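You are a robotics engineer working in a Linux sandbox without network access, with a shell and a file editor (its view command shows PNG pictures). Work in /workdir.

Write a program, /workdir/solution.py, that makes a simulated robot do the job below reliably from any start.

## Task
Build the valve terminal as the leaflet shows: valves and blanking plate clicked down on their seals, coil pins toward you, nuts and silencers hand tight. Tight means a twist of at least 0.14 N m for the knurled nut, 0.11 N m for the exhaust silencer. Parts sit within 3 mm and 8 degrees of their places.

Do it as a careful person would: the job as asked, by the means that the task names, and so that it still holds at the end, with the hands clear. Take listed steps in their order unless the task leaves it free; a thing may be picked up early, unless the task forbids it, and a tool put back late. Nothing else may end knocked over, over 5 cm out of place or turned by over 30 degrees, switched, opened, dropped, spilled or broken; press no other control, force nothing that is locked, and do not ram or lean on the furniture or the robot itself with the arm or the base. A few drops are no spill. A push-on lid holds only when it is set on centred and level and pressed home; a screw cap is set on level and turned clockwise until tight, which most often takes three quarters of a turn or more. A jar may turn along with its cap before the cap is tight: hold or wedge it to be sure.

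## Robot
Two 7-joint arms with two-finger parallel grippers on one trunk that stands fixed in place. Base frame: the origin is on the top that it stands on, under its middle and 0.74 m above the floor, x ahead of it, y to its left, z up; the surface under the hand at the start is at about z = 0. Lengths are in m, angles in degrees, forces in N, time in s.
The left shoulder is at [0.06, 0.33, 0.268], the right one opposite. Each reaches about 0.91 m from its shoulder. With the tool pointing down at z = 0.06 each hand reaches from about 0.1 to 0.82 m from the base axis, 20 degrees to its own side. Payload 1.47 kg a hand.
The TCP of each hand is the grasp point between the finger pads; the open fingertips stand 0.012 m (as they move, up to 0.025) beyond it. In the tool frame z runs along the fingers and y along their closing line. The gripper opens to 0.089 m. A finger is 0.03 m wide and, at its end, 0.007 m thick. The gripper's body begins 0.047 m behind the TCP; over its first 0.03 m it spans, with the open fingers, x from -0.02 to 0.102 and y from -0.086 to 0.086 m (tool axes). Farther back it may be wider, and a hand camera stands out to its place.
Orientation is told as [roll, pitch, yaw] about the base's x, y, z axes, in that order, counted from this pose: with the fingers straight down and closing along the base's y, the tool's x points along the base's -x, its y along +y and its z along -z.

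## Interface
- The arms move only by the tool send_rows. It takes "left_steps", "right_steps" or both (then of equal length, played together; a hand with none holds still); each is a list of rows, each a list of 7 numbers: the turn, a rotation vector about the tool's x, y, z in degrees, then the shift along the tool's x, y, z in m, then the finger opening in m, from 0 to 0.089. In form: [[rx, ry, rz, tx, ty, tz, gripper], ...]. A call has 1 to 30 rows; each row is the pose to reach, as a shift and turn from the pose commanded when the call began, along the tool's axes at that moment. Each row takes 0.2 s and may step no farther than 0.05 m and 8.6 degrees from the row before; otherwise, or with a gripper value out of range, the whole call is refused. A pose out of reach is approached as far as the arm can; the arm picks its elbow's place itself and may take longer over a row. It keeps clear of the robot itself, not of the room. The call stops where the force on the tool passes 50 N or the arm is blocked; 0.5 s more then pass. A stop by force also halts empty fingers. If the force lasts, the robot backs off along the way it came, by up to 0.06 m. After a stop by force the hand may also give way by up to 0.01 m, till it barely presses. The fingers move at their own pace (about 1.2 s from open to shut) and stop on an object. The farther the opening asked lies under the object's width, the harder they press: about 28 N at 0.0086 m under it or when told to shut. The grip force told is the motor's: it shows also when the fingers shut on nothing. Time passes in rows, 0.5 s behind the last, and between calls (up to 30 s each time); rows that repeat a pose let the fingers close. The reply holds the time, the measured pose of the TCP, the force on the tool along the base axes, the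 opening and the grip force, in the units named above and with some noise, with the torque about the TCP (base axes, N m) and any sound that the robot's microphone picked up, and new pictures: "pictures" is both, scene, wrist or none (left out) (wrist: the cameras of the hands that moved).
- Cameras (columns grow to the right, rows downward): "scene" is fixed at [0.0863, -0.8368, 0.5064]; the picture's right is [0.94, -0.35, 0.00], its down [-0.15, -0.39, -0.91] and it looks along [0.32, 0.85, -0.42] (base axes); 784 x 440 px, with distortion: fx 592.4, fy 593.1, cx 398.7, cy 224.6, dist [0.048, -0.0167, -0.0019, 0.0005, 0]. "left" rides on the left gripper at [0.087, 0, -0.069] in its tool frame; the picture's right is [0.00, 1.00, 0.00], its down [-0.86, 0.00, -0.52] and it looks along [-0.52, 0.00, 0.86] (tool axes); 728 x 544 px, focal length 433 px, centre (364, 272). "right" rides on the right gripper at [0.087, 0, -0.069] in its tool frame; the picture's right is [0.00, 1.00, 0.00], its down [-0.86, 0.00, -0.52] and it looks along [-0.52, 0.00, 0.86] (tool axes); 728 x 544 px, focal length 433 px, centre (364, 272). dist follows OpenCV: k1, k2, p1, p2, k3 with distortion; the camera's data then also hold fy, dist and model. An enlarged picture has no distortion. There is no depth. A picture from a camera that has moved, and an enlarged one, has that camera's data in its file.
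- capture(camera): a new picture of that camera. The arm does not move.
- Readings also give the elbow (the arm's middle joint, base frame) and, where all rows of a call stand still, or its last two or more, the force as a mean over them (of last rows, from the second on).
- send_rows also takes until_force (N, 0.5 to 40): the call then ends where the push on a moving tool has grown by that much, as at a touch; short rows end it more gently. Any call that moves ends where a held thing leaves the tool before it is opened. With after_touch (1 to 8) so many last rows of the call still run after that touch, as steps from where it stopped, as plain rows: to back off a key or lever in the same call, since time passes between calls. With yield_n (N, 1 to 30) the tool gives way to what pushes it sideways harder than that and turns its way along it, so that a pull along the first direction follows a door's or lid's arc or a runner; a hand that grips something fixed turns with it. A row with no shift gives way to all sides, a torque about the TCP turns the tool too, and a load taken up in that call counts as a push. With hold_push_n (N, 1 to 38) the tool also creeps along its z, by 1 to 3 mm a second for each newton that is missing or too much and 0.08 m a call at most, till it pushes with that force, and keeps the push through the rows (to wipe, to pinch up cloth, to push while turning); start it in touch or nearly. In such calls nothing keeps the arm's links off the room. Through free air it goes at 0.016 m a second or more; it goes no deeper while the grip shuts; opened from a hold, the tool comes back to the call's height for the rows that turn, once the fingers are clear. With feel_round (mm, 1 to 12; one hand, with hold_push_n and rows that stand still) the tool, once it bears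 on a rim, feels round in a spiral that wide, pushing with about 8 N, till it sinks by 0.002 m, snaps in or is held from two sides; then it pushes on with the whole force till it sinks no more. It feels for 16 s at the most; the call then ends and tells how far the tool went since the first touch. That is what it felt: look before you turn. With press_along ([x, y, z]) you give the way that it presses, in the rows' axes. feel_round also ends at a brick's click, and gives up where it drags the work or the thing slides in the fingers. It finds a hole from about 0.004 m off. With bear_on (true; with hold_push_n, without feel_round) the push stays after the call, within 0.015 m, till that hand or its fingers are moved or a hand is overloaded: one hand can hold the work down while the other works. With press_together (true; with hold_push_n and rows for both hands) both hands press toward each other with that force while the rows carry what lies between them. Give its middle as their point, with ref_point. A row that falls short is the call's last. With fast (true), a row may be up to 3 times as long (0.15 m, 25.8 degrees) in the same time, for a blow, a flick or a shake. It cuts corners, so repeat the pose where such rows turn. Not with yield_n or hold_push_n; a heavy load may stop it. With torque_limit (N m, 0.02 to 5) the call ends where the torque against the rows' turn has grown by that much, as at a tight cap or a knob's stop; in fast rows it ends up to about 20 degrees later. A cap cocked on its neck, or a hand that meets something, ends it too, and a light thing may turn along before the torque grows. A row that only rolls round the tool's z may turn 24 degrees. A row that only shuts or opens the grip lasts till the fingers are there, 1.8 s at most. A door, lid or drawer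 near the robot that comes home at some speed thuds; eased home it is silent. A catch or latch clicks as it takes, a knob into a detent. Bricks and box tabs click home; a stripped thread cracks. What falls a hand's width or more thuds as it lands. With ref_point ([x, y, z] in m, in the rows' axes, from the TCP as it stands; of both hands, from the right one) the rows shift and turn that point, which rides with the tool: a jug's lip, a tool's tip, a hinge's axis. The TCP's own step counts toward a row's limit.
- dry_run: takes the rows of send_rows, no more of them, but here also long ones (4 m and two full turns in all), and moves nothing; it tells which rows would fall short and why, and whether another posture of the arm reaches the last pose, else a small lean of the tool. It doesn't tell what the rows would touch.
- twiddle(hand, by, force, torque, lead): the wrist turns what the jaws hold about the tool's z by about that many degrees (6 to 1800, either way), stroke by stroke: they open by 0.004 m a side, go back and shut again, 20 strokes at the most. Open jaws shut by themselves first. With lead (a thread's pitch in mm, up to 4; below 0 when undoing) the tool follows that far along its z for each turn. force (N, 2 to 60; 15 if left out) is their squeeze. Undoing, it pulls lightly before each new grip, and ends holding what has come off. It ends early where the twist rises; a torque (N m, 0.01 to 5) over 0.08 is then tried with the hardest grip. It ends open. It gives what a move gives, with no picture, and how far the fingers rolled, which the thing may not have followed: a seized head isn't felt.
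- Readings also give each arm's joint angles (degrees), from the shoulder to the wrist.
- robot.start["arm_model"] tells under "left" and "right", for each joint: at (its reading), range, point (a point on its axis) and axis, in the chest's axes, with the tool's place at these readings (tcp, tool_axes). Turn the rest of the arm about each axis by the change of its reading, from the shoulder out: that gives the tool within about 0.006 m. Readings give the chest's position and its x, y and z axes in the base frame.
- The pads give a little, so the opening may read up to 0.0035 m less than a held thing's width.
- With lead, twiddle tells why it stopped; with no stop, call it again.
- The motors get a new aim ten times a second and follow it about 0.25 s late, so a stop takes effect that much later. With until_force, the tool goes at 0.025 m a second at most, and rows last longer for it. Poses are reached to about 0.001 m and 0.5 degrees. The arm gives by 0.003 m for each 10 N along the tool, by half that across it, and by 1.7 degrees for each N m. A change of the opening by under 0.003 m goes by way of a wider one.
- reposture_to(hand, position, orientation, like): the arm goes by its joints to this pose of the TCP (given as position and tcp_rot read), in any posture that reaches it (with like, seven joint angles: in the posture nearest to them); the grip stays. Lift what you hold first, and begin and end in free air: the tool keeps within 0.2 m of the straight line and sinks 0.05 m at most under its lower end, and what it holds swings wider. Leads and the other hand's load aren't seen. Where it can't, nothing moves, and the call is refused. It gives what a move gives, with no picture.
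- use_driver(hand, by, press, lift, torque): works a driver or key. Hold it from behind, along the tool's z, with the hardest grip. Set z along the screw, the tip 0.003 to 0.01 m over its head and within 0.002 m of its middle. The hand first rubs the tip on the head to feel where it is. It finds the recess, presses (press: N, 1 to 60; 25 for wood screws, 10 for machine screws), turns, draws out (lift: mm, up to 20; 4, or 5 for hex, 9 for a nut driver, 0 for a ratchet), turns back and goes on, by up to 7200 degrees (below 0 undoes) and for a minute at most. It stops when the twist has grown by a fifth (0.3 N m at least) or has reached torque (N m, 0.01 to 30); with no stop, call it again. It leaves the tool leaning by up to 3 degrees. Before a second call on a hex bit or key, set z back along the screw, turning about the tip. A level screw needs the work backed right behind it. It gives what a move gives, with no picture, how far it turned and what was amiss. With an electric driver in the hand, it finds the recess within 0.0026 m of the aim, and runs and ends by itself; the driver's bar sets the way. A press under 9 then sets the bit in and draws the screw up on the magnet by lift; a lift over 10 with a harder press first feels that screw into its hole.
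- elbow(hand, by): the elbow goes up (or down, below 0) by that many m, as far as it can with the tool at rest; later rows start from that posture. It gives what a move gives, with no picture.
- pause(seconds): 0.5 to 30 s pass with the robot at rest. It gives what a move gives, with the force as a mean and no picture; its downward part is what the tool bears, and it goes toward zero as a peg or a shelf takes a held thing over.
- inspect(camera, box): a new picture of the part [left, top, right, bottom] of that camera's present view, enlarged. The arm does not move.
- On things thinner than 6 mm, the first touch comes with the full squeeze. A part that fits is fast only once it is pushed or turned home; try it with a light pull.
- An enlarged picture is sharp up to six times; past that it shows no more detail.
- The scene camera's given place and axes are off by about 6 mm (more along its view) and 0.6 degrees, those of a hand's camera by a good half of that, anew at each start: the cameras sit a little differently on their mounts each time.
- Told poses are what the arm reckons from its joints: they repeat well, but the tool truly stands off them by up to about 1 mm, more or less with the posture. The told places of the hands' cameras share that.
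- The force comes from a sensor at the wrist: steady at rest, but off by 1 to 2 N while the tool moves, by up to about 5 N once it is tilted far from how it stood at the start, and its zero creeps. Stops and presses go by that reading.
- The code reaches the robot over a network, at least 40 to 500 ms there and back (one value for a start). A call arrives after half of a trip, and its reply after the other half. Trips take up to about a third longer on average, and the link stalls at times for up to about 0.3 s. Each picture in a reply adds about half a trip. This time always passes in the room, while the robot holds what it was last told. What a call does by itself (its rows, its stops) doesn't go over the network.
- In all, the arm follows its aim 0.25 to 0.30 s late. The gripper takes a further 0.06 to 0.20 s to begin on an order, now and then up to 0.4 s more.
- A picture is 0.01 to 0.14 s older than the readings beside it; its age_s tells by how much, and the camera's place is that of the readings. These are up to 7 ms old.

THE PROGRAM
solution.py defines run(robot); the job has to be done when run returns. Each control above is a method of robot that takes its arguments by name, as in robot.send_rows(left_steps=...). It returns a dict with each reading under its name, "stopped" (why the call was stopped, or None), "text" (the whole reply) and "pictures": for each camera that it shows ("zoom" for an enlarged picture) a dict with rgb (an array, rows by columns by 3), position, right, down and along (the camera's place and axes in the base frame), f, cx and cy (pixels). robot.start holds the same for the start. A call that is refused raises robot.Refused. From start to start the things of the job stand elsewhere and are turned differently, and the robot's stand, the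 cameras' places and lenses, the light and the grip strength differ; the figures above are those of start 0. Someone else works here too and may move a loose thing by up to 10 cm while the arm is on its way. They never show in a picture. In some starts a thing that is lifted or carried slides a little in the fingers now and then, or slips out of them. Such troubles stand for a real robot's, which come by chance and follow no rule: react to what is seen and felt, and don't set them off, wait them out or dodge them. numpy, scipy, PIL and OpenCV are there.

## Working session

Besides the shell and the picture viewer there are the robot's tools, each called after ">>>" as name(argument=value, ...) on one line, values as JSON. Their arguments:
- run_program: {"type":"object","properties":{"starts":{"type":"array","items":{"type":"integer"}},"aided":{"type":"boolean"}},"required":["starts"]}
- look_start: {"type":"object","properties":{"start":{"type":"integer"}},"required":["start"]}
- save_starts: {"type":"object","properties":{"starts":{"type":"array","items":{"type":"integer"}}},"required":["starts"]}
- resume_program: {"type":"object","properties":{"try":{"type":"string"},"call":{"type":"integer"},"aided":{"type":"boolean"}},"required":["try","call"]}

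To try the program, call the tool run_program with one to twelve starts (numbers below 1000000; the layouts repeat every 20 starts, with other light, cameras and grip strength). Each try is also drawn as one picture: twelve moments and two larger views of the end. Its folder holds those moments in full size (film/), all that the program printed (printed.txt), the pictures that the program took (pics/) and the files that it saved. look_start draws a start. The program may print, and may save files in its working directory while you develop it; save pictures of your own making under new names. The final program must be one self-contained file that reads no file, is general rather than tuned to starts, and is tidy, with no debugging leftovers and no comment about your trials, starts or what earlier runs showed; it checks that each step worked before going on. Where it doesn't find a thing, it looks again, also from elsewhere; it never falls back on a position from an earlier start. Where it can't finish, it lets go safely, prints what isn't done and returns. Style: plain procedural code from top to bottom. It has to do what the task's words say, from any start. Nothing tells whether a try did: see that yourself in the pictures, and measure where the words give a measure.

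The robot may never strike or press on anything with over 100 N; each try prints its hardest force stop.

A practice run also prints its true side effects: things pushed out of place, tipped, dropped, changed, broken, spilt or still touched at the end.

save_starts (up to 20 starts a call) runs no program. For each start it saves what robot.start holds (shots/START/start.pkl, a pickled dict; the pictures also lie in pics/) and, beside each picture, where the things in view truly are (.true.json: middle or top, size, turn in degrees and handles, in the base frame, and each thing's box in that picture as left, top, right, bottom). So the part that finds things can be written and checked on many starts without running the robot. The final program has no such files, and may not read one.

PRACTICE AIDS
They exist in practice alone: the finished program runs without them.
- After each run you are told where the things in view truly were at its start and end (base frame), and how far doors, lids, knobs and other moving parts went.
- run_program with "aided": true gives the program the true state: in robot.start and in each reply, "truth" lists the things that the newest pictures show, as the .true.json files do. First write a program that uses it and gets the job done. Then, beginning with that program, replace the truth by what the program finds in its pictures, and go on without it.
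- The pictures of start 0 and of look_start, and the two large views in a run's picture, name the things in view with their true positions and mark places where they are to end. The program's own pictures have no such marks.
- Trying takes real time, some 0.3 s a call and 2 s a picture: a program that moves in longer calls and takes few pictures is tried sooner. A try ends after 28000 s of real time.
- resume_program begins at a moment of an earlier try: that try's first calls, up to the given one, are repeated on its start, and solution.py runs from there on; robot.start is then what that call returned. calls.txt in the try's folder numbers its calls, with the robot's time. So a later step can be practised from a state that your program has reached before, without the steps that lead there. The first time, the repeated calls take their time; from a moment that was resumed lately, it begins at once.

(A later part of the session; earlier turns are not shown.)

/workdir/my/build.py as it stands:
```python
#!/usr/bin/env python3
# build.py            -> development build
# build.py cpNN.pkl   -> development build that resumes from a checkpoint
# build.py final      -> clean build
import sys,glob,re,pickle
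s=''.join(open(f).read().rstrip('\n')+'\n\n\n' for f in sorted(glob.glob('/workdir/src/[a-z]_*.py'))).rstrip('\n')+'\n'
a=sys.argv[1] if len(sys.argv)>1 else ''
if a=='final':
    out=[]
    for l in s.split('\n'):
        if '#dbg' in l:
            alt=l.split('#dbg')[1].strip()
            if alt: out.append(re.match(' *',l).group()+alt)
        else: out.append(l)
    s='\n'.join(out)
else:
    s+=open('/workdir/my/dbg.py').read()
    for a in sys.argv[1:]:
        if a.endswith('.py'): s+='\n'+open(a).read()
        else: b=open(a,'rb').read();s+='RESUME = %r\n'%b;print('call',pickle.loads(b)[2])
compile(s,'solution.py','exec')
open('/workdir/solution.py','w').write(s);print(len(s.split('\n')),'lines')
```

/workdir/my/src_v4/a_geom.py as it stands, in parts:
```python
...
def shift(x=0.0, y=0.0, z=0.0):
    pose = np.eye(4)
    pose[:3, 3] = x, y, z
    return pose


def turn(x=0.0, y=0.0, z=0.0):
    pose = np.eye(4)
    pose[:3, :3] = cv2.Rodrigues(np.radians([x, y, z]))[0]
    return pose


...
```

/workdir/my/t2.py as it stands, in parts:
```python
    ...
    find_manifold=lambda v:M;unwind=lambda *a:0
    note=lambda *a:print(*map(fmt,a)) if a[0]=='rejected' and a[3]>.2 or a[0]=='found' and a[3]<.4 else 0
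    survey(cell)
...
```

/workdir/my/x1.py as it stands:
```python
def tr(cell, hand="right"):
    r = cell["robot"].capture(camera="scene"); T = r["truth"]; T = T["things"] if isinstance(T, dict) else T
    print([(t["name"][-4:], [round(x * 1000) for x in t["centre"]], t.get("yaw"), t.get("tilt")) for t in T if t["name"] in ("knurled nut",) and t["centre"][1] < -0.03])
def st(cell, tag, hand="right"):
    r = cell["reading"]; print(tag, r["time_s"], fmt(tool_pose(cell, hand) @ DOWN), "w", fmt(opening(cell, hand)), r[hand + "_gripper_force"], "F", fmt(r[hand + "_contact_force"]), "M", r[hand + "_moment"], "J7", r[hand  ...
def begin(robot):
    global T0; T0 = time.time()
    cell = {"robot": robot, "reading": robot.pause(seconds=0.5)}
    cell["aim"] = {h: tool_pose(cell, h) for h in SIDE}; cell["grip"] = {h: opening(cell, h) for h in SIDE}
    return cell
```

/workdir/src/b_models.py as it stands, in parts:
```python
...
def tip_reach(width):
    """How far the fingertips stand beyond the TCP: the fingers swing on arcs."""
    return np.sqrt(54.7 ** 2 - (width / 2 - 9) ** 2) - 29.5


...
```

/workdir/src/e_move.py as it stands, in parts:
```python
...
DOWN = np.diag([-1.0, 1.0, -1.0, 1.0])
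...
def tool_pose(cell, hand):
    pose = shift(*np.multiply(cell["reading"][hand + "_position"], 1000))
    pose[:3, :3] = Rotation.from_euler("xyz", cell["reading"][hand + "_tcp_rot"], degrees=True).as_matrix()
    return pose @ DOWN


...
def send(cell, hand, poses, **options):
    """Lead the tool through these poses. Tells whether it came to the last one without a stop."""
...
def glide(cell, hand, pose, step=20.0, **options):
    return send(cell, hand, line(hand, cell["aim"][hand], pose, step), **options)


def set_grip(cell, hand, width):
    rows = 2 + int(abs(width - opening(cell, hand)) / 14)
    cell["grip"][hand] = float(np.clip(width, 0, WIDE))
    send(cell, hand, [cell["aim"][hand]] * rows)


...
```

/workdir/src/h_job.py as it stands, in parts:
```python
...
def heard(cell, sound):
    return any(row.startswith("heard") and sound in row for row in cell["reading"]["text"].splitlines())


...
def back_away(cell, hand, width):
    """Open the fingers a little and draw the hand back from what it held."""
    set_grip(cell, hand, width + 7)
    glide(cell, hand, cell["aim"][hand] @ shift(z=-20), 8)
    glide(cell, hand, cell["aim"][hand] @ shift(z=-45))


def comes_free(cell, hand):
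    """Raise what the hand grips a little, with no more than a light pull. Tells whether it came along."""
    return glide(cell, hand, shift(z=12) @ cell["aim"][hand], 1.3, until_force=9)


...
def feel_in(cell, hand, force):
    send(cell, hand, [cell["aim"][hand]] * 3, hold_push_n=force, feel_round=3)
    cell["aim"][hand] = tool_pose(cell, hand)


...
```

```bash
cd /workdir; sed -i "s/a\[0\]=='found' and a\[3\]<.4 /a[0]=='found' and (a[3]<.4 or a[1] in('silencer','blank')) /" my/t2.py; (python3 my/t2.py 1 2 3 5 6 9 > /tmp/a.txt &  python3 my/t2.py 10 12 13 15 17 19 > /tmp/b.txt; wait); cat /tmp/a.txt /tmp/b.txt | cut -c1-210 | sed 's/<.*> //'
```

```text
found silencer brown 0.56 True
found silencer brown 0.46 True
found blank grey 0.44 True
rejected blank grey 0.25 True
1 20 [] t 14
   sea:r1 sea:r1 sea:r4 sea:r1 sea:r21*t15 bla:l1 val:r1 val:l2 val:l1 val:l28*t30 coi:l2 coi:l4s coi:r2 coi:l25*t30 nut:l1 nut:l1 nut:r26*t15 nut:r2 sil:l1 sil:l1 t 14
found silencer brown 0.57 True
found silencer brown 0.51 True
found blank grey 0.46 True
2 20 [] t 16
   sea:l1 sea:l1 sea:r1 sea:r2 sea:r1 bla:l1 val:r9 val:l23 val:l1 val:l1 coi:r2 coi:r17 coi:l20*t15 coi:r7s nut:l1 nut:l1 nut:l4 nut:l29*t30 sil:l1 sil:r1 t 12
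found valve blue 0.36 True
found silencer brown 0.56 True
found silencer brown 0.56 True
found blank grey 0.42 True
3 20 [] t 15
   sea:r1 sea:r4 sea:r6 sea:r1 sea:l1 bla:l1 val:l2 val:l2 val:l4 val:r24*t15 coi:l2 coi:l10 coi:r8 coi:r3s nut:l1 nut:l1 nut:l1 nut:l1 sil:r1 sil:r1 t 16
found silencer brown 0.48 True
found silencer brown 0.46 True
found blank grey 0.39 True
5 20 [] t 16
   sea:r7 sea:r1 sea:r1 sea:r1 sea:r10 bla:l1 val:l1 val:r7 val:r13 val:l30*t30 coi:l13 coi:r9 coi:r3 coi:r6s nut:l1 nut:l1 nut:l1 nut:l1 sil:r20*t15 sil:r2 t 17
found silencer brown 0.58 True
found silencer brown 0.52 True
found blank grey 0.41 True
6 20 [] t 15
   sea:r1 sea:r1 sea:r1 sea:l1 sea:l1 bla:l1 val:l1 val:l22*t15 val:l2 val:l1 coi:r5 coi:l66ROUGH coi:l4 coi:r3s nut:l1 nut:l1 nut:r1 nut:r1 sil:l3 sil:r1 t 16
found silencer brown 0.50 True
found silencer brown 0.49 True
found blank grey 0.44 True
9 20 [] t 16
   sea:l5 sea:l1 sea:r1 sea:r1 sea:r14 bla:l1 val:l1 val:l27*t30 val:l2 val:l3 coi:l2 coi:l3s coi:r4 coi:r3s nut:l1 nut:r24*t15 nut:r1 nut:l1 sil:l1 sil:r24*t30 t 13
Maximum 327
found silencer brown 0.52 True
found silencer brown 0.49 True
found blank grey 0.39 True
10 20 [] t 12
   sea:r1 sea:l1 sea:r1 sea:r1 sea:r1 bla:l1 val:l2 val:l1 val:l7 val:r4 coi:l2 coi:l3s coi:r4 coi:r5s nut:l1 nut:r2 nut:r1 nut:r25*t15 sil:l1 sil:r1 t 10
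found silencer brown 0.52 True
found silencer brown 0.48 True
found blank grey 0.41 True
rejected blank grey 0.27 True
12 20 [] t 15
   sea:l16 sea:l6 sea:l2 sea:l1 sea:l20 bla:l1 val:l4 val:l1 val:l28*t30 val:l2 coi:l15 coi:l3s coi:l2 coi:l13 nut:l1 nut:l1 nut:r13 nut:l1 sil:l1 sil:l1 t 12
found valve yellow 0.34 True
rejected coil black 0.33 True
found silencer brown 0.54 True
found silencer brown 0.54 True
found blank grey 0.47 True
13 20 ['MISS valve'] t 16
   sea:r1 sea:r1 sea:l7 sea:l1 sea:l1 bla:l1 val:l1 val:r19 val:r2 val:r1 coi:r2 coi:r6s coi:l30*t45 coi:r16s nut:l4 nut:l1 nut:l1 nut:l1 sil:l1 sil:r1 t 15
found silencer brown 0.57 True
found silencer brown 0.42 True
found blank grey 0.37 True
15 20 [] t 14
   sea:l2 sea:l1 sea:l1 sea:l20 sea:l1 bla:l1 val:l2 val:r25*t30 val:r2 val:r2 coi:r2 coi:l25*t30 coi:r31*t45 coi:r3s nut:l7 nut:r2 nut:r1 nut:l28*t30 sil:l1 sil:l20*t15 t 12
found silencer brown 0.58 True
found silencer brown 0.46 True
found blank grey 0.41 True
17 20 [] t 14
   sea:l7 sea:l3 sea:l2 sea:l8 sea:l5 bla:l1 val:l1 val:l1 val:l27*t30 val:l2 coi:l8 coi:l3s coi:l3 coi:r3s nut:l1 nut:l1 nut:l1 nut:l3 sil:l1 sil:l1 t 18
found silencer brown 0.55 True
found silencer brown 0.50 True
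found blank grey 0.47 True
19 20 [] t 16
   sea:l1 sea:l1 sea:l1 sea:l1 sea:l3 bla:r1 val:r1 val:r28*t30 val:l2 val:l1 coi:r2 coi:r9s coi:l5 coi:r22*t15 nut:l1 nut:l12 nut:r20*t0 nut:l14 sil:l1 sil:r1 t 14
Maximum 327
```

```bash
cd /workdir; cat > my/x5.py <<'E'
def tv(cell):
    r = cell["robot"].capture(camera="right"); T = r["truth"]; T = T["things"] if isinstance(T, dict) else T
    print([(t["name"][-4:], [round(x * 1000) for x in t["centre"]], t.get("yaw"), t.get("tilt")) for t in T if t["name"] in ("knurled nut","switching valve") and t["centre"][1] > -0.06 and t["centre"][2]>.04])
def run(robot):
    cell = begin(robot); hand = "right"; tv(cell)
    for y in (-7.7, -43.7):
        set_grip(cell, hand, 1)
        at = shift(399, y, 102.3 + tip_reach(1)) @ turn(z=-90) @ DOWN
        glide(cell, hand, shift(z=15) @ at); st(cell, "above")
        glide(cell, hand, shift(z=-5) @ at, 1.5, until_force=5); st(cell, "touch")
        for f in (10, 20, 30):
            send(cell, hand, [cell["aim"][hand]] * 8, hold_push_n=f); st(cell, "push %d" % f)
        cell["aim"][hand] = tool_pose(cell, hand)
        glide(cell, hand, shift(z=70) @ at, 10); st(cell, "up"); set_grip(cell, hand, 60); tv(cell)
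    at = shift(399, -8, 120.5) @ turn(z=-90) @ DOWN
    cell["aim"][hand] = tool_pose(cell, hand)
    set_grip(cell, hand, 30); glide(cell, hand, shift(z=30) @ at); glide(cell, hand, at, 5); set_grip(cell, hand, 9); st(cell, "grip")
    print(comes_free(cell, hand)); st(cell, "pull"); tv(cell)
    back_away(cell, hand, 20); tv(cell)
E
python3 my/build.py my/x1.py my/x5.py
```

```text
1827 lines
```

>>> resume_program(try="024_start58", call=536, aided=true)

```text
start 58: the program ran to its end; ended at 1031 s after 30 calls; force stops 0; side effects: none; picture: runs/025_start58/film.png
truly, at the start (base frame, m): seal plate middle [0.284, 0.074, 0.012], turned -88.0 degrees; solenoid coil middle [0.173, -0.131, 0.014], turned 80.0 degrees; seal plate middle [0.286, 0.012, 0.012], turned -88.0 degrees; solenoid coil middle [0.337, -0.404, 0.014], turned -37.0 degrees; seal plate middle [0.289, -0.05, 0.012], turned -88.0 degrees; seal plate middle [0.291, -0.112, 0.012], turned -88.0 degrees; solenoid coil middle [0.563, -0.404, 0.014], turned -9.0 degrees; seal plate middle [0.294, -0.174, 0.012], turned -88.0 degrees; solenoid coil middle [0.375, -0.281, 0.014], turned -117.0 degrees; switching valve middle [0.306, 0.171, 0.033], turned -41.0 degrees; knurled nut middle [0.229, -0.022, 0.006], turned -48.0 degrees; switching valve middle [0.422, 0.135, 0.033], turned -35.0 degrees; knurled nut middle [0.552, 0.152, 0.006], turned 40.0 degrees; blanking plate middle [0.386, 0.29, 0.009], turned -162.0 degrees; switching valve middle [0.518, 0.239, 0.033], turned -119.0 degrees; knurled nut middle [0.349, -0.184, 0.006], turned 103.0 degrees
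truly, at the end (base frame, m): seal plate middle [0.39, -0.152, 0.032], turned -90.0 degrees; solenoid coil middle [0.395, 0.052, 0.045], turned 90.0 degrees; seal plate middle [0.39, -0.008, 0.032], turned -89.0 degrees; solenoid coil middle [0.396, -0.115, 0.078], turned -90.0 degrees; seal plate middle [0.39, -0.044, 0.032], turned -89.0 degrees; seal plate middle [0.39, -0.08, 0.032], turned -90.0 degrees; solenoid coil middle [0.396, -0.152, 0.078], turned -93.0 degrees; solenoid coil middle [0.397, -0.044, 0.078], turned -91.0 degrees; switching valve middle [0.389, 0.041, 0.046], turned 86.0 degrees; knurled nut middle [0.229, -0.022, 0.006], turned -48.0 degrees; switching valve middle [0.39, -0.044, 0.068], turned -91.0 degrees; knurled nut middle [0.552, 0.152, 0.006], turned 40.0 degrees; blanking plate middle [0.39, -0.08, 0.044], turned 90.0 degrees; switching valve middle [0.39, -0.116, 0.068], turned -89.0 degrees; knurled nut middle [0.399, -0.044, 0.097], turned 33.0 degrees; switching valve middle [0.39, -0.151, 0.068], turned -90.0 degrees
[('alve', [393, -8, 70], -90.0, 5), ('alve', [390, -44, 68], -92.0, 0), (' nut', [399, -44, 97], 33.0, 0)]
above 983.8 <398.2 -7.7 141.8 y-90> w 0.00 20.4 F [-0.20 -0.40 -0.50] M [0.08, -0.05, -0.02] J7 -44.1 []
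touch 986.8 <399.3 -7.6 128.9 y-90> w 0.00 20.4 F [-0.20 -0.30 0.30] M [0.07, -0.03, -0.01] J7 -43.6 ["stopped in row 12 (right hand): the force on the tool changed by as much as was asked; the commanded pose now lies on the row's line, as far along as the tool got"]
push 10 989.1 <399.5 -6.6 128.7 y-90> w 0.00 20.2 F [-3.3 -2.5 11.4] M [0.01, 0.06, -0.01] J7 -43.2 []
push 20 991.4 <399.5 -6.4 128.6 y-90> w 0.00 20.4 F [-5.8 -4.9 20.6] M [-0.05, 0.17, -0.03] J7 -43.1 []
push 30 993.7 <399.6 -5.7 128.8 y-90> w 0.00 20.1 F [-9.5 -8.1 30.8] M [-0.19, 0.32, -0.07] J7 -42.9 []
up 995.7 <398.3 -9.7 181.2 y-90> w 0.00 20.1 F [0.10 -0.40 -0.20] M [0.08, -0.02, -0.02] J7 -45.7 []
[('alve', [392, -8, 69], -90.0, 5), ('alve', [390, -44, 68], -92.0, 0), (' nut', [399, -44, 97], 33.0, 0)]
above 1002.6 <399.2 -43.7 141.9 y-90> w 0.00 20.7 F [-0.10 -0.40 -0.10] M [0.08, -0.05, -0.01] J7 -49.2 []
touch 1005.8 <399.2 -43.7 127.0 y-90> w 0.00 22.1 F [-0.20 -0.40 0.50] M [0.04, -0.01, -0.02] J7 -48.5 ["stopped in row 13 (right hand): the force on the tool changed by as much as was asked; the commanded pose now lies on the row's line, as far along as the tool got"]
push 10 1008.1 <399.5 -43.3 126.9 y-90> w 0.00 21.9 F [-2.9 -2.4 9.7] M [-0.03, 0.1, -0.01] J7 -48.4 []
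push 20 1010.4 <399.7 -43.1 127.0 y-90> w 0.00 22.2 F [-6.8 -5.5 20.1] M [-0.13, 0.23, 0.0] J7 -48.3 []
push 30 1012.6 <400.1 -42.7 127.1 y-90> w 0.00 20.9 F [-8.4 -7.9 29.5] M [-0.27, 0.3, 0.03] J7 -48.2 []
up 1014.7 <398.1 -45.3 181.7 y-90> w 0.00 20.4 F [0.50 -0.30 -0.30] M [0.07, 0.04, -0.01] J7 -50.8 []
[('alve', [392, -8, 69], -90.0, 5), ('alve', [390, -44, 68], -91.0, 0), (' nut', [399, -44, 97], 33.0, 0)]
grip 1024.9 <399.8 -8.3 120.5 y-90> w 18.4 22.9 F [2.6 -0.40 0.00] M [0.07, -0.08, -0.03] J7 -43.2 []
False
pull 1027.0 <399.3 -7.2 125.9 y-90> w 18.4 22.7 F [0.00 -0.70 2.5] M [0.08, 0.01, -0.04] J7 -43.5 ['heard: pop', "stopped in row 7 (right hand): the force on the tool changed by as much as was asked; the commanded pose now lies on the row's line, as far along as the tool got"]
[('alve', [390, -7, 73], -88.0, 0), ('alve', [390, -44, 68], -91.0, 0), (' nut', [399, -44, 97], 33.0, 0)]
[('alve', [389, 41, 46], 86.0, 96), ('alve', [390, -44, 68], -91.0, 0), (' nut', [399, -44, 97], 33.0, 0)]
```

```bash
cd /workdir; cat > my/x5.py <<'E'
def tv(cell):
    r = cell["robot"].capture(camera="scene"); T = r["truth"]; T = T["things"] if isinstance(T, dict) else T
    print([(t["name"][-4:], [round(x * 1000) for x in t["centre"]], t.get("yaw"), t.get("tilt")) for t in T if t["name"] in ("switching valve","solenoid coil") and t["centre"][1] > -0.06 and t["centre"][2]>.04])
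def run(robot):
    cell = begin(robot); hand = "right"; tv(cell)
    for y in (-44.2, -8.1):
        at = shift(399.3, y, 120.5) @ turn(z=-90) @ DOWN
        cell["aim"][hand] = tool_pose(cell, hand)
        set_grip(cell, hand, 32); glide(cell, hand, shift(z=30) @ at); glide(cell, hand, at, 5); set_grip(cell, hand, 9); st(cell, "grip")
        for f in (3, 4.5, 6, 9, 12, 16, 22):
            glide(cell, hand, shift(z=12) @ at, 1.3, until_force=f); st(cell, "pull %s" % f)
            popped = heard(cell, "pop")
            if popped: tv(cell)
            glide(cell, hand, shift(z=-4 * popped) @ at, 1.3, until_force=12); st(cell, "back")
            if popped:
                if not heard(cell, "snap"): feel_in(cell, hand, 15); st(cell, "feel")
                break
        back_away(cell, hand, 20); tv(cell)
E
python3 my/build.py my/x1.py my/x5.py; grep -B4 "no hold" runs/024_*/notes.txt | cut -c6-220
```

```text
1826 lines
024_start44/notes.txt-#499    again nut grey 0.55 <293.8 219.9 0.0 y-0>
024_start44/notes.txt-#499 close look True True [-0.06 -0.32 0.00] 0.00 
024_start44/notes.txt-#502 held 0.88 1.0 change [0.03 -0.17 -0.00] [0.00 -0.03 -0.00] [0.55]
024_start44/notes.txt-#504    > stopped in row 5 (left hand): the held thing left the tool; the commanded pose is now the measured one
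024_start44/notes.txt:#504 no hold 9.3

024_start48/notes.txt-#133    again blank grey 0.51 <338.9 271.4 0.0 y5>
024_start48/notes.txt-#133    again nut grey 0.57 <349.6 192.4 0.0 y-0>
024_start48/notes.txt-#133    again nut grey 0.52 <275.8 249.3 0.0 y-0>
024_start48/notes.txt-#133 close look True True [0.06 -0.15 0.00] 0.44 
024_start48/notes.txt:#135 no hold 20.1

024_start50/notes.txt-#321 plan left direct 1.5 w 18.6 <305.5 222.7 0.0 y-0> <305.5 222.7 26.7 y-100> <398.5 142.5 118.0 y-104> <398.5 142.5 91.3 y-4> 0
024_start50/notes.txt-#323    again nut grey 0.54 <307.0 221.4 0.0 y-0>
024_start50/notes.txt-#323    again nut grey 0.56 <154.7 200.3 -0.0 y-0>
024_start50/notes.txt-#323 close look True True [1.5 -1.3 0.00] 0.00 
024_start50/notes.txt:#325 no hold 9.4
```

>>> resume_program(try="024_start58", call=536, aided=true)

```text
start 58: the program ran to its end; ended at 1032 s after 38 calls; force stops 0; side effects: none; picture: runs/026_start58/film.png
truly, at the start (base frame, m): seal plate middle [0.284, 0.074, 0.012], turned -88.0 degrees; solenoid coil middle [0.173, -0.131, 0.014], turned 80.0 degrees; seal plate middle [0.286, 0.012, 0.012], turned -88.0 degrees; solenoid coil middle [0.337, -0.404, 0.014], turned -37.0 degrees; seal plate middle [0.289, -0.05, 0.012], turned -88.0 degrees; seal plate middle [0.291, -0.112, 0.012], turned -88.0 degrees; solenoid coil middle [0.563, -0.404, 0.014], turned -9.0 degrees; seal plate middle [0.294, -0.174, 0.012], turned -88.0 degrees; solenoid coil middle [0.375, -0.281, 0.014], turned -117.0 degrees; switching valve middle [0.306, 0.171, 0.033], turned -41.0 degrees; knurled nut middle [0.229, -0.022, 0.006], turned -48.0 degrees; switching valve middle [0.422, 0.135, 0.033], turned -35.0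 degrees; knurled nut middle [0.552, 0.152, 0.006], turned 40.0 degrees; blanking plate middle [0.386, 0.29, 0.009], turned -162.0 degrees; switching valve middle [0.518, 0.239, 0.033], turned -119.0 degrees; knurled nut middle [0.349, -0.184, 0.006], turned 103.0 degrees
truly, at the end (base frame, m): seal plate middle [0.39, -0.152, 0.032], turned -90.0 degrees; solenoid coil middle [0.398, -0.007, 0.079], turned -89.0 degrees; seal plate middle [0.39, -0.008, 0.032], turned -89.0 degrees; solenoid coil middle [0.396, -0.115, 0.078], turned -90.0 degrees; seal plate middle [0.39, -0.044, 0.032], turned -90.0 degrees; seal plate middle [0.39, -0.08, 0.032], turned -90.0 degrees; solenoid coil middle [0.396, -0.152, 0.078], turned -93.0 degrees; solenoid coil middle [0.398, -0.044, 0.079], turned -91.0 degrees; switching valve middle [0.391, -0.007, 0.068], turned -88.0 degrees; knurled nut middle [0.229, -0.022, 0.006], turned -48.0 degrees; switching valve middle [0.391, -0.044, 0.069], turned -92.0 degrees; knurled nut middle [0.552, 0.152, 0.006], turned 40.0 degrees; blanking plate middle [0.39, -0.08, 0.044], turned 90.0 degrees; switching valve middle [0.39, -0.116, 0.068], turned -89.0 degrees; knurled nut middle [0.401, -0.044, 0.098], turned 33.0 degrees; switching valve middle [0.39, -0.151, 0.068], turned -90.0 degrees
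.7 -43.2 123.8 y-90> w 19.2 25.5 F [-0.60 0.10 7.6] M [0.12, 0.13, 0.02] J7 -48.1 []
pull 12 999.4 <399.6 -44.6 129.6 y-90> w 18.8 25.4 F [0.00 -0.50 -1.8] M [0.08, -0.02, -0.02] J7 -48.5 ['heard: pop']
[('coil', [400, -8, 80], -91.0, 5), ('coil', [397, -44, 87], -91.0, 1), ('alve', [393, -8, 70], -90.0, 5), ('alve', [390, -44, 76], -92.0, 1)]
back 1003.0 <401.6 -43.8 120.6 y-90> w 19.2 25.7 F [2.4 -1.1 -0.40] M [0.03, -0.09, -0.01] J7 -47.9 ['heard: snap', "stopped in row 13 (right hand): the force on the tool changed by as much as was asked; the commanded pose now lies on the row's line, as far along as the tool got"]
[('coil', [400, -8, 80], -91.0, 5), ('coil', [398, -44, 79], -91.0, 2), ('alve', [393, -8, 70], -90.0, 5), ('alve', [391, -44, 69], -92.0, 2)]
grip 1013.8 <400.7 -9.0 120.0 y-90> w 18.4 25.7 F [2.4 -0.60 -0.20] M [0.09, -0.1, -0.03] J7 -42.9 []
pull 3 1015.1 <400.3 -8.8 120.3 y-90> w 18.4 26.1 F [0.40 -0.40 -0.30] M [0.08, -0.07, -0.08] J7 -43.0 ["stopped in row 3 (right hand): the force on the tool changed by as much as was asked; the commanded pose now lies on the row's line, as far along as the tool got"]
back 1016.0 <399.3 -8.0 120.7 y-90> w 18.4 26.4 F [3.8 -0.20 -0.20] M [0.08, -0.16, -0.06] J7 -42.8 []
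pull 4.5 1017.7 <397.7 -8.0 121.7 y-90> w 18.4 26.1 F [-1.0 -0.90 0.00] M [0.03, -0.06, -0.07] J7 -42.9 ["stopped in row 5 (right hand): the force on the tool changed by as much as was asked; the commanded pose now lies on the row's line, as far along as the tool got"]
back 1018.8 <398.8 -7.3 121.2 y-90> w 18.4 26.2 F [-2.6 -0.50 2.0] M [0.11, 0.08, -0.05] J7 -43.2 []
pull 6 1020.4 <399.0 -8.3 121.1 y-90> w 18.4 25.7 F [-2.6 -1.6 -0.90] M [0.01, 0.11, -0.07] J7 -43.0 ["stopped in row 5 (right hand): the force on the tool changed by as much as was asked; the commanded pose now lies on the row's line, as far along as the tool got"]
back 1021.3 <399.2 -7.7 120.9 y-90> w 18.4 26.1 F [-2.7 -1.2 -0.30] M [0.0, 0.11, -0.06] J7 -43.0 []
pull 9 1023.9 <400.3 -7.2 131.9 y-90> w 18.4 26.3 F [0.10 -0.50 -1.8] M [0.09, -0.02, -0.02] J7 -43.6 ['heard: pop']
[('coil', [397, -7, 90], -89.0, 1), ('coil', [398, -44, 79], -91.0, 2), ('alve', [390, -7, 80], -89.0, 1), ('alve', [391, -44, 69], -92.0, 2)]
back 1027.4 <401.1 -6.7 120.0 y-90> w 18.4 26.2 F [-1.0 -1.0 6.9] M [0.08, 0.09, -0.02] J7 -43.1 ['heard: snap']
[('coil', [398, -7, 79], -89.0, 2), ('coil', [398, -44, 79], -91.0, 2), ('alve', [391, -7, 68], -88.0, 2), ('alve', [391, -44, 69], -92.0, 2)]
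```

```bash
cd /workdir; sed 's/the force on the tool changed.*//' runs/026_start58/printed.txt | cut -c1-220
```

```text
[('coil', [400, -8, 80], -91.0, 5), ('coil', [396, -44, 78], -91.0, 0), ('alve', [393, -8, 70], -90.0, 5), ('alve', [390, -44, 68], -92.0, 0)]
grip 986.7 <399.2 -44.0 120.6 y-90> w 18.8 25.3 F [-0.30 -0.50 -0.10] M [0.08, -0.04, -0.01] J7 -48.1 []
pull 3 987.9 <399.1 -44.1 120.6 y-90> w 18.8 26.0 F [-0.50 -0.70 -0.10] M [0.04, -0.05, -0.01] J7 -48.1 ["stopped in row 3 (right hand): 
back 988.8 <399.1 -44.1 120.6 y-90> w 18.8 25.6 F [-0.40 -0.40 -0.20] M [0.04, -0.05, -0.01] J7 -48.1 []
pull 4.5 990.1 <399.1 -44.2 120.6 y-90> w 18.8 26.0 F [-0.10 -0.80 -0.30] M [0.09, -0.02, -0.02] J7 -48.1 ["stopped in row 3 (right hand): 
back 991.0 <399.4 -44.1 120.5 y-90> w 18.8 26.2 F [-2.1 -0.10 0.00] M [0.15, 0.01, 0.03] J7 -49.3 []
pull 6 992.4 <399.2 -44.8 120.6 y-90> w 18.8 25.1 F [-1.3 -0.70 -0.10] M [0.07, -0.01, 0.0] J7 -49.1 ["stopped in row 4 (right hand): 
back 993.2 <399.3 -43.7 120.6 y-90> w 18.8 25.9 F [-2.3 -1.6 0.50] M [0.05, 0.11, -0.04] J7 -47.7 []
pull 9 995.2 <399.7 -43.1 125.3 y-90> w 18.8 26.2 F [-1.6 0.00 1.1] M [0.13, 0.1, 0.0] J7 -48.1 ["stopped in row 7 (right hand): 
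back 996.7 <401.7 -43.2 123.8 y-90> w 19.2 25.5 F [-0.60 0.10 7.6] M [0.12, 0.13, 0.02] J7 -48.1 []
pull 12 999.4 <399.6 -44.6 129.6 y-90> w 18.8 25.4 F [0.00 -0.50 -1.8] M [0.08, -0.02, -0.02] J7 -48.5 ['heard: pop']
[('coil', [400, -8, 80], -91.0, 5), ('coil', [397, -44, 87], -91.0, 1), ('alve', [393, -8, 70], -90.0, 5), ('alve', [390, -44, 76], -92.0, 1)]
back 1003.0 <401.6 -43.8 120.6 y-90> w 19.2 25.7 F [2.4 -1.1 -0.40] M [0.03, -0.09, -0.01] J7 -47.9 ['heard: snap', "stopped in row 13 (right hand): 
[('coil', [400, -8, 80], -91.0, 5), ('coil', [398, -44, 79], -91.0, 2), ('alve', [393, -8, 70], -90.0, 5), ('alve', [391, -44, 69], -92.0, 2)]
grip 1013.8 <400.7 -9.0 120.0 y-90> w 18.4 25.7 F [2.4 -0.60 -0.20] M [0.09, -0.1, -0.03] J7 -42.9 []
pull 3 1015.1 <400.3 -8.8 120.3 y-90> w 18.4 26.1 F [0.40 -0.40 -0.30] M [0.08, -0.07, -0.08] J7 -43.0 ["stopped in row 3 (right hand): 
back 1016.0 <399.3 -8.0 120.7 y-90> w 18.4 26.4 F [3.8 -0.20 -0.20] M [0.08, -0.16, -0.06] J7 -42.8 []
pull 4.5 1017.7 <397.7 -8.0 121.7 y-90> w 18.4 26.1 F [-1.0 -0.90 0.00] M [0.03, -0.06, -0.07] J7 -42.9 ["stopped in row 5 (right hand): 
back 1018.8 <398.8 -7.3 121.2 y-90> w 18.4 26.2 F [-2.6 -0.50 2.0] M [0.11, 0.08, -0.05] J7 -43.2 []
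pull 6 1020.4 <399.0 -8.3 121.1 y-90> w 18.4 25.7 F [-2.6 -1.6 -0.90] M [0.01, 0.11, -0.07] J7 -43.0 ["stopped in row 5 (right hand): 
back 1021.3 <399.2 -7.7 120.9 y-90> w 18.4 26.1 F [-2.7 -1.2 -0.30] M [0.0, 0.11, -0.06] J7 -43.0 []
pull 9 1023.9 <400.3 -7.2 131.9 y-90> w 18.4 26.3 F [0.10 -0.50 -1.8] M [0.09, -0.02, -0.02] J7 -43.6 ['heard: pop']
[('coil', [397, -7, 90], -89.0, 1), ('coil', [398, -44, 79], -91.0, 2), ('alve', [390, -7, 80], -89.0, 1), ('alve', [391, -44, 69], -92.0, 2)]
back 1027.4 <401.1 -6.7 120.0 y-90> w 18.4 26.2 F [-1.0 -1.0 6.9] M [0.08, 0.09, -0.02] J7 -43.1 ['heard: snap']
[('coil', [398, -7, 79], -89.0, 2), ('coil', [398, -44, 79], -91.0, 2), ('alve', [391, -7, 68], -88.0, 2), ('alve', [391, -44, 69], -92.0, 2)]
```

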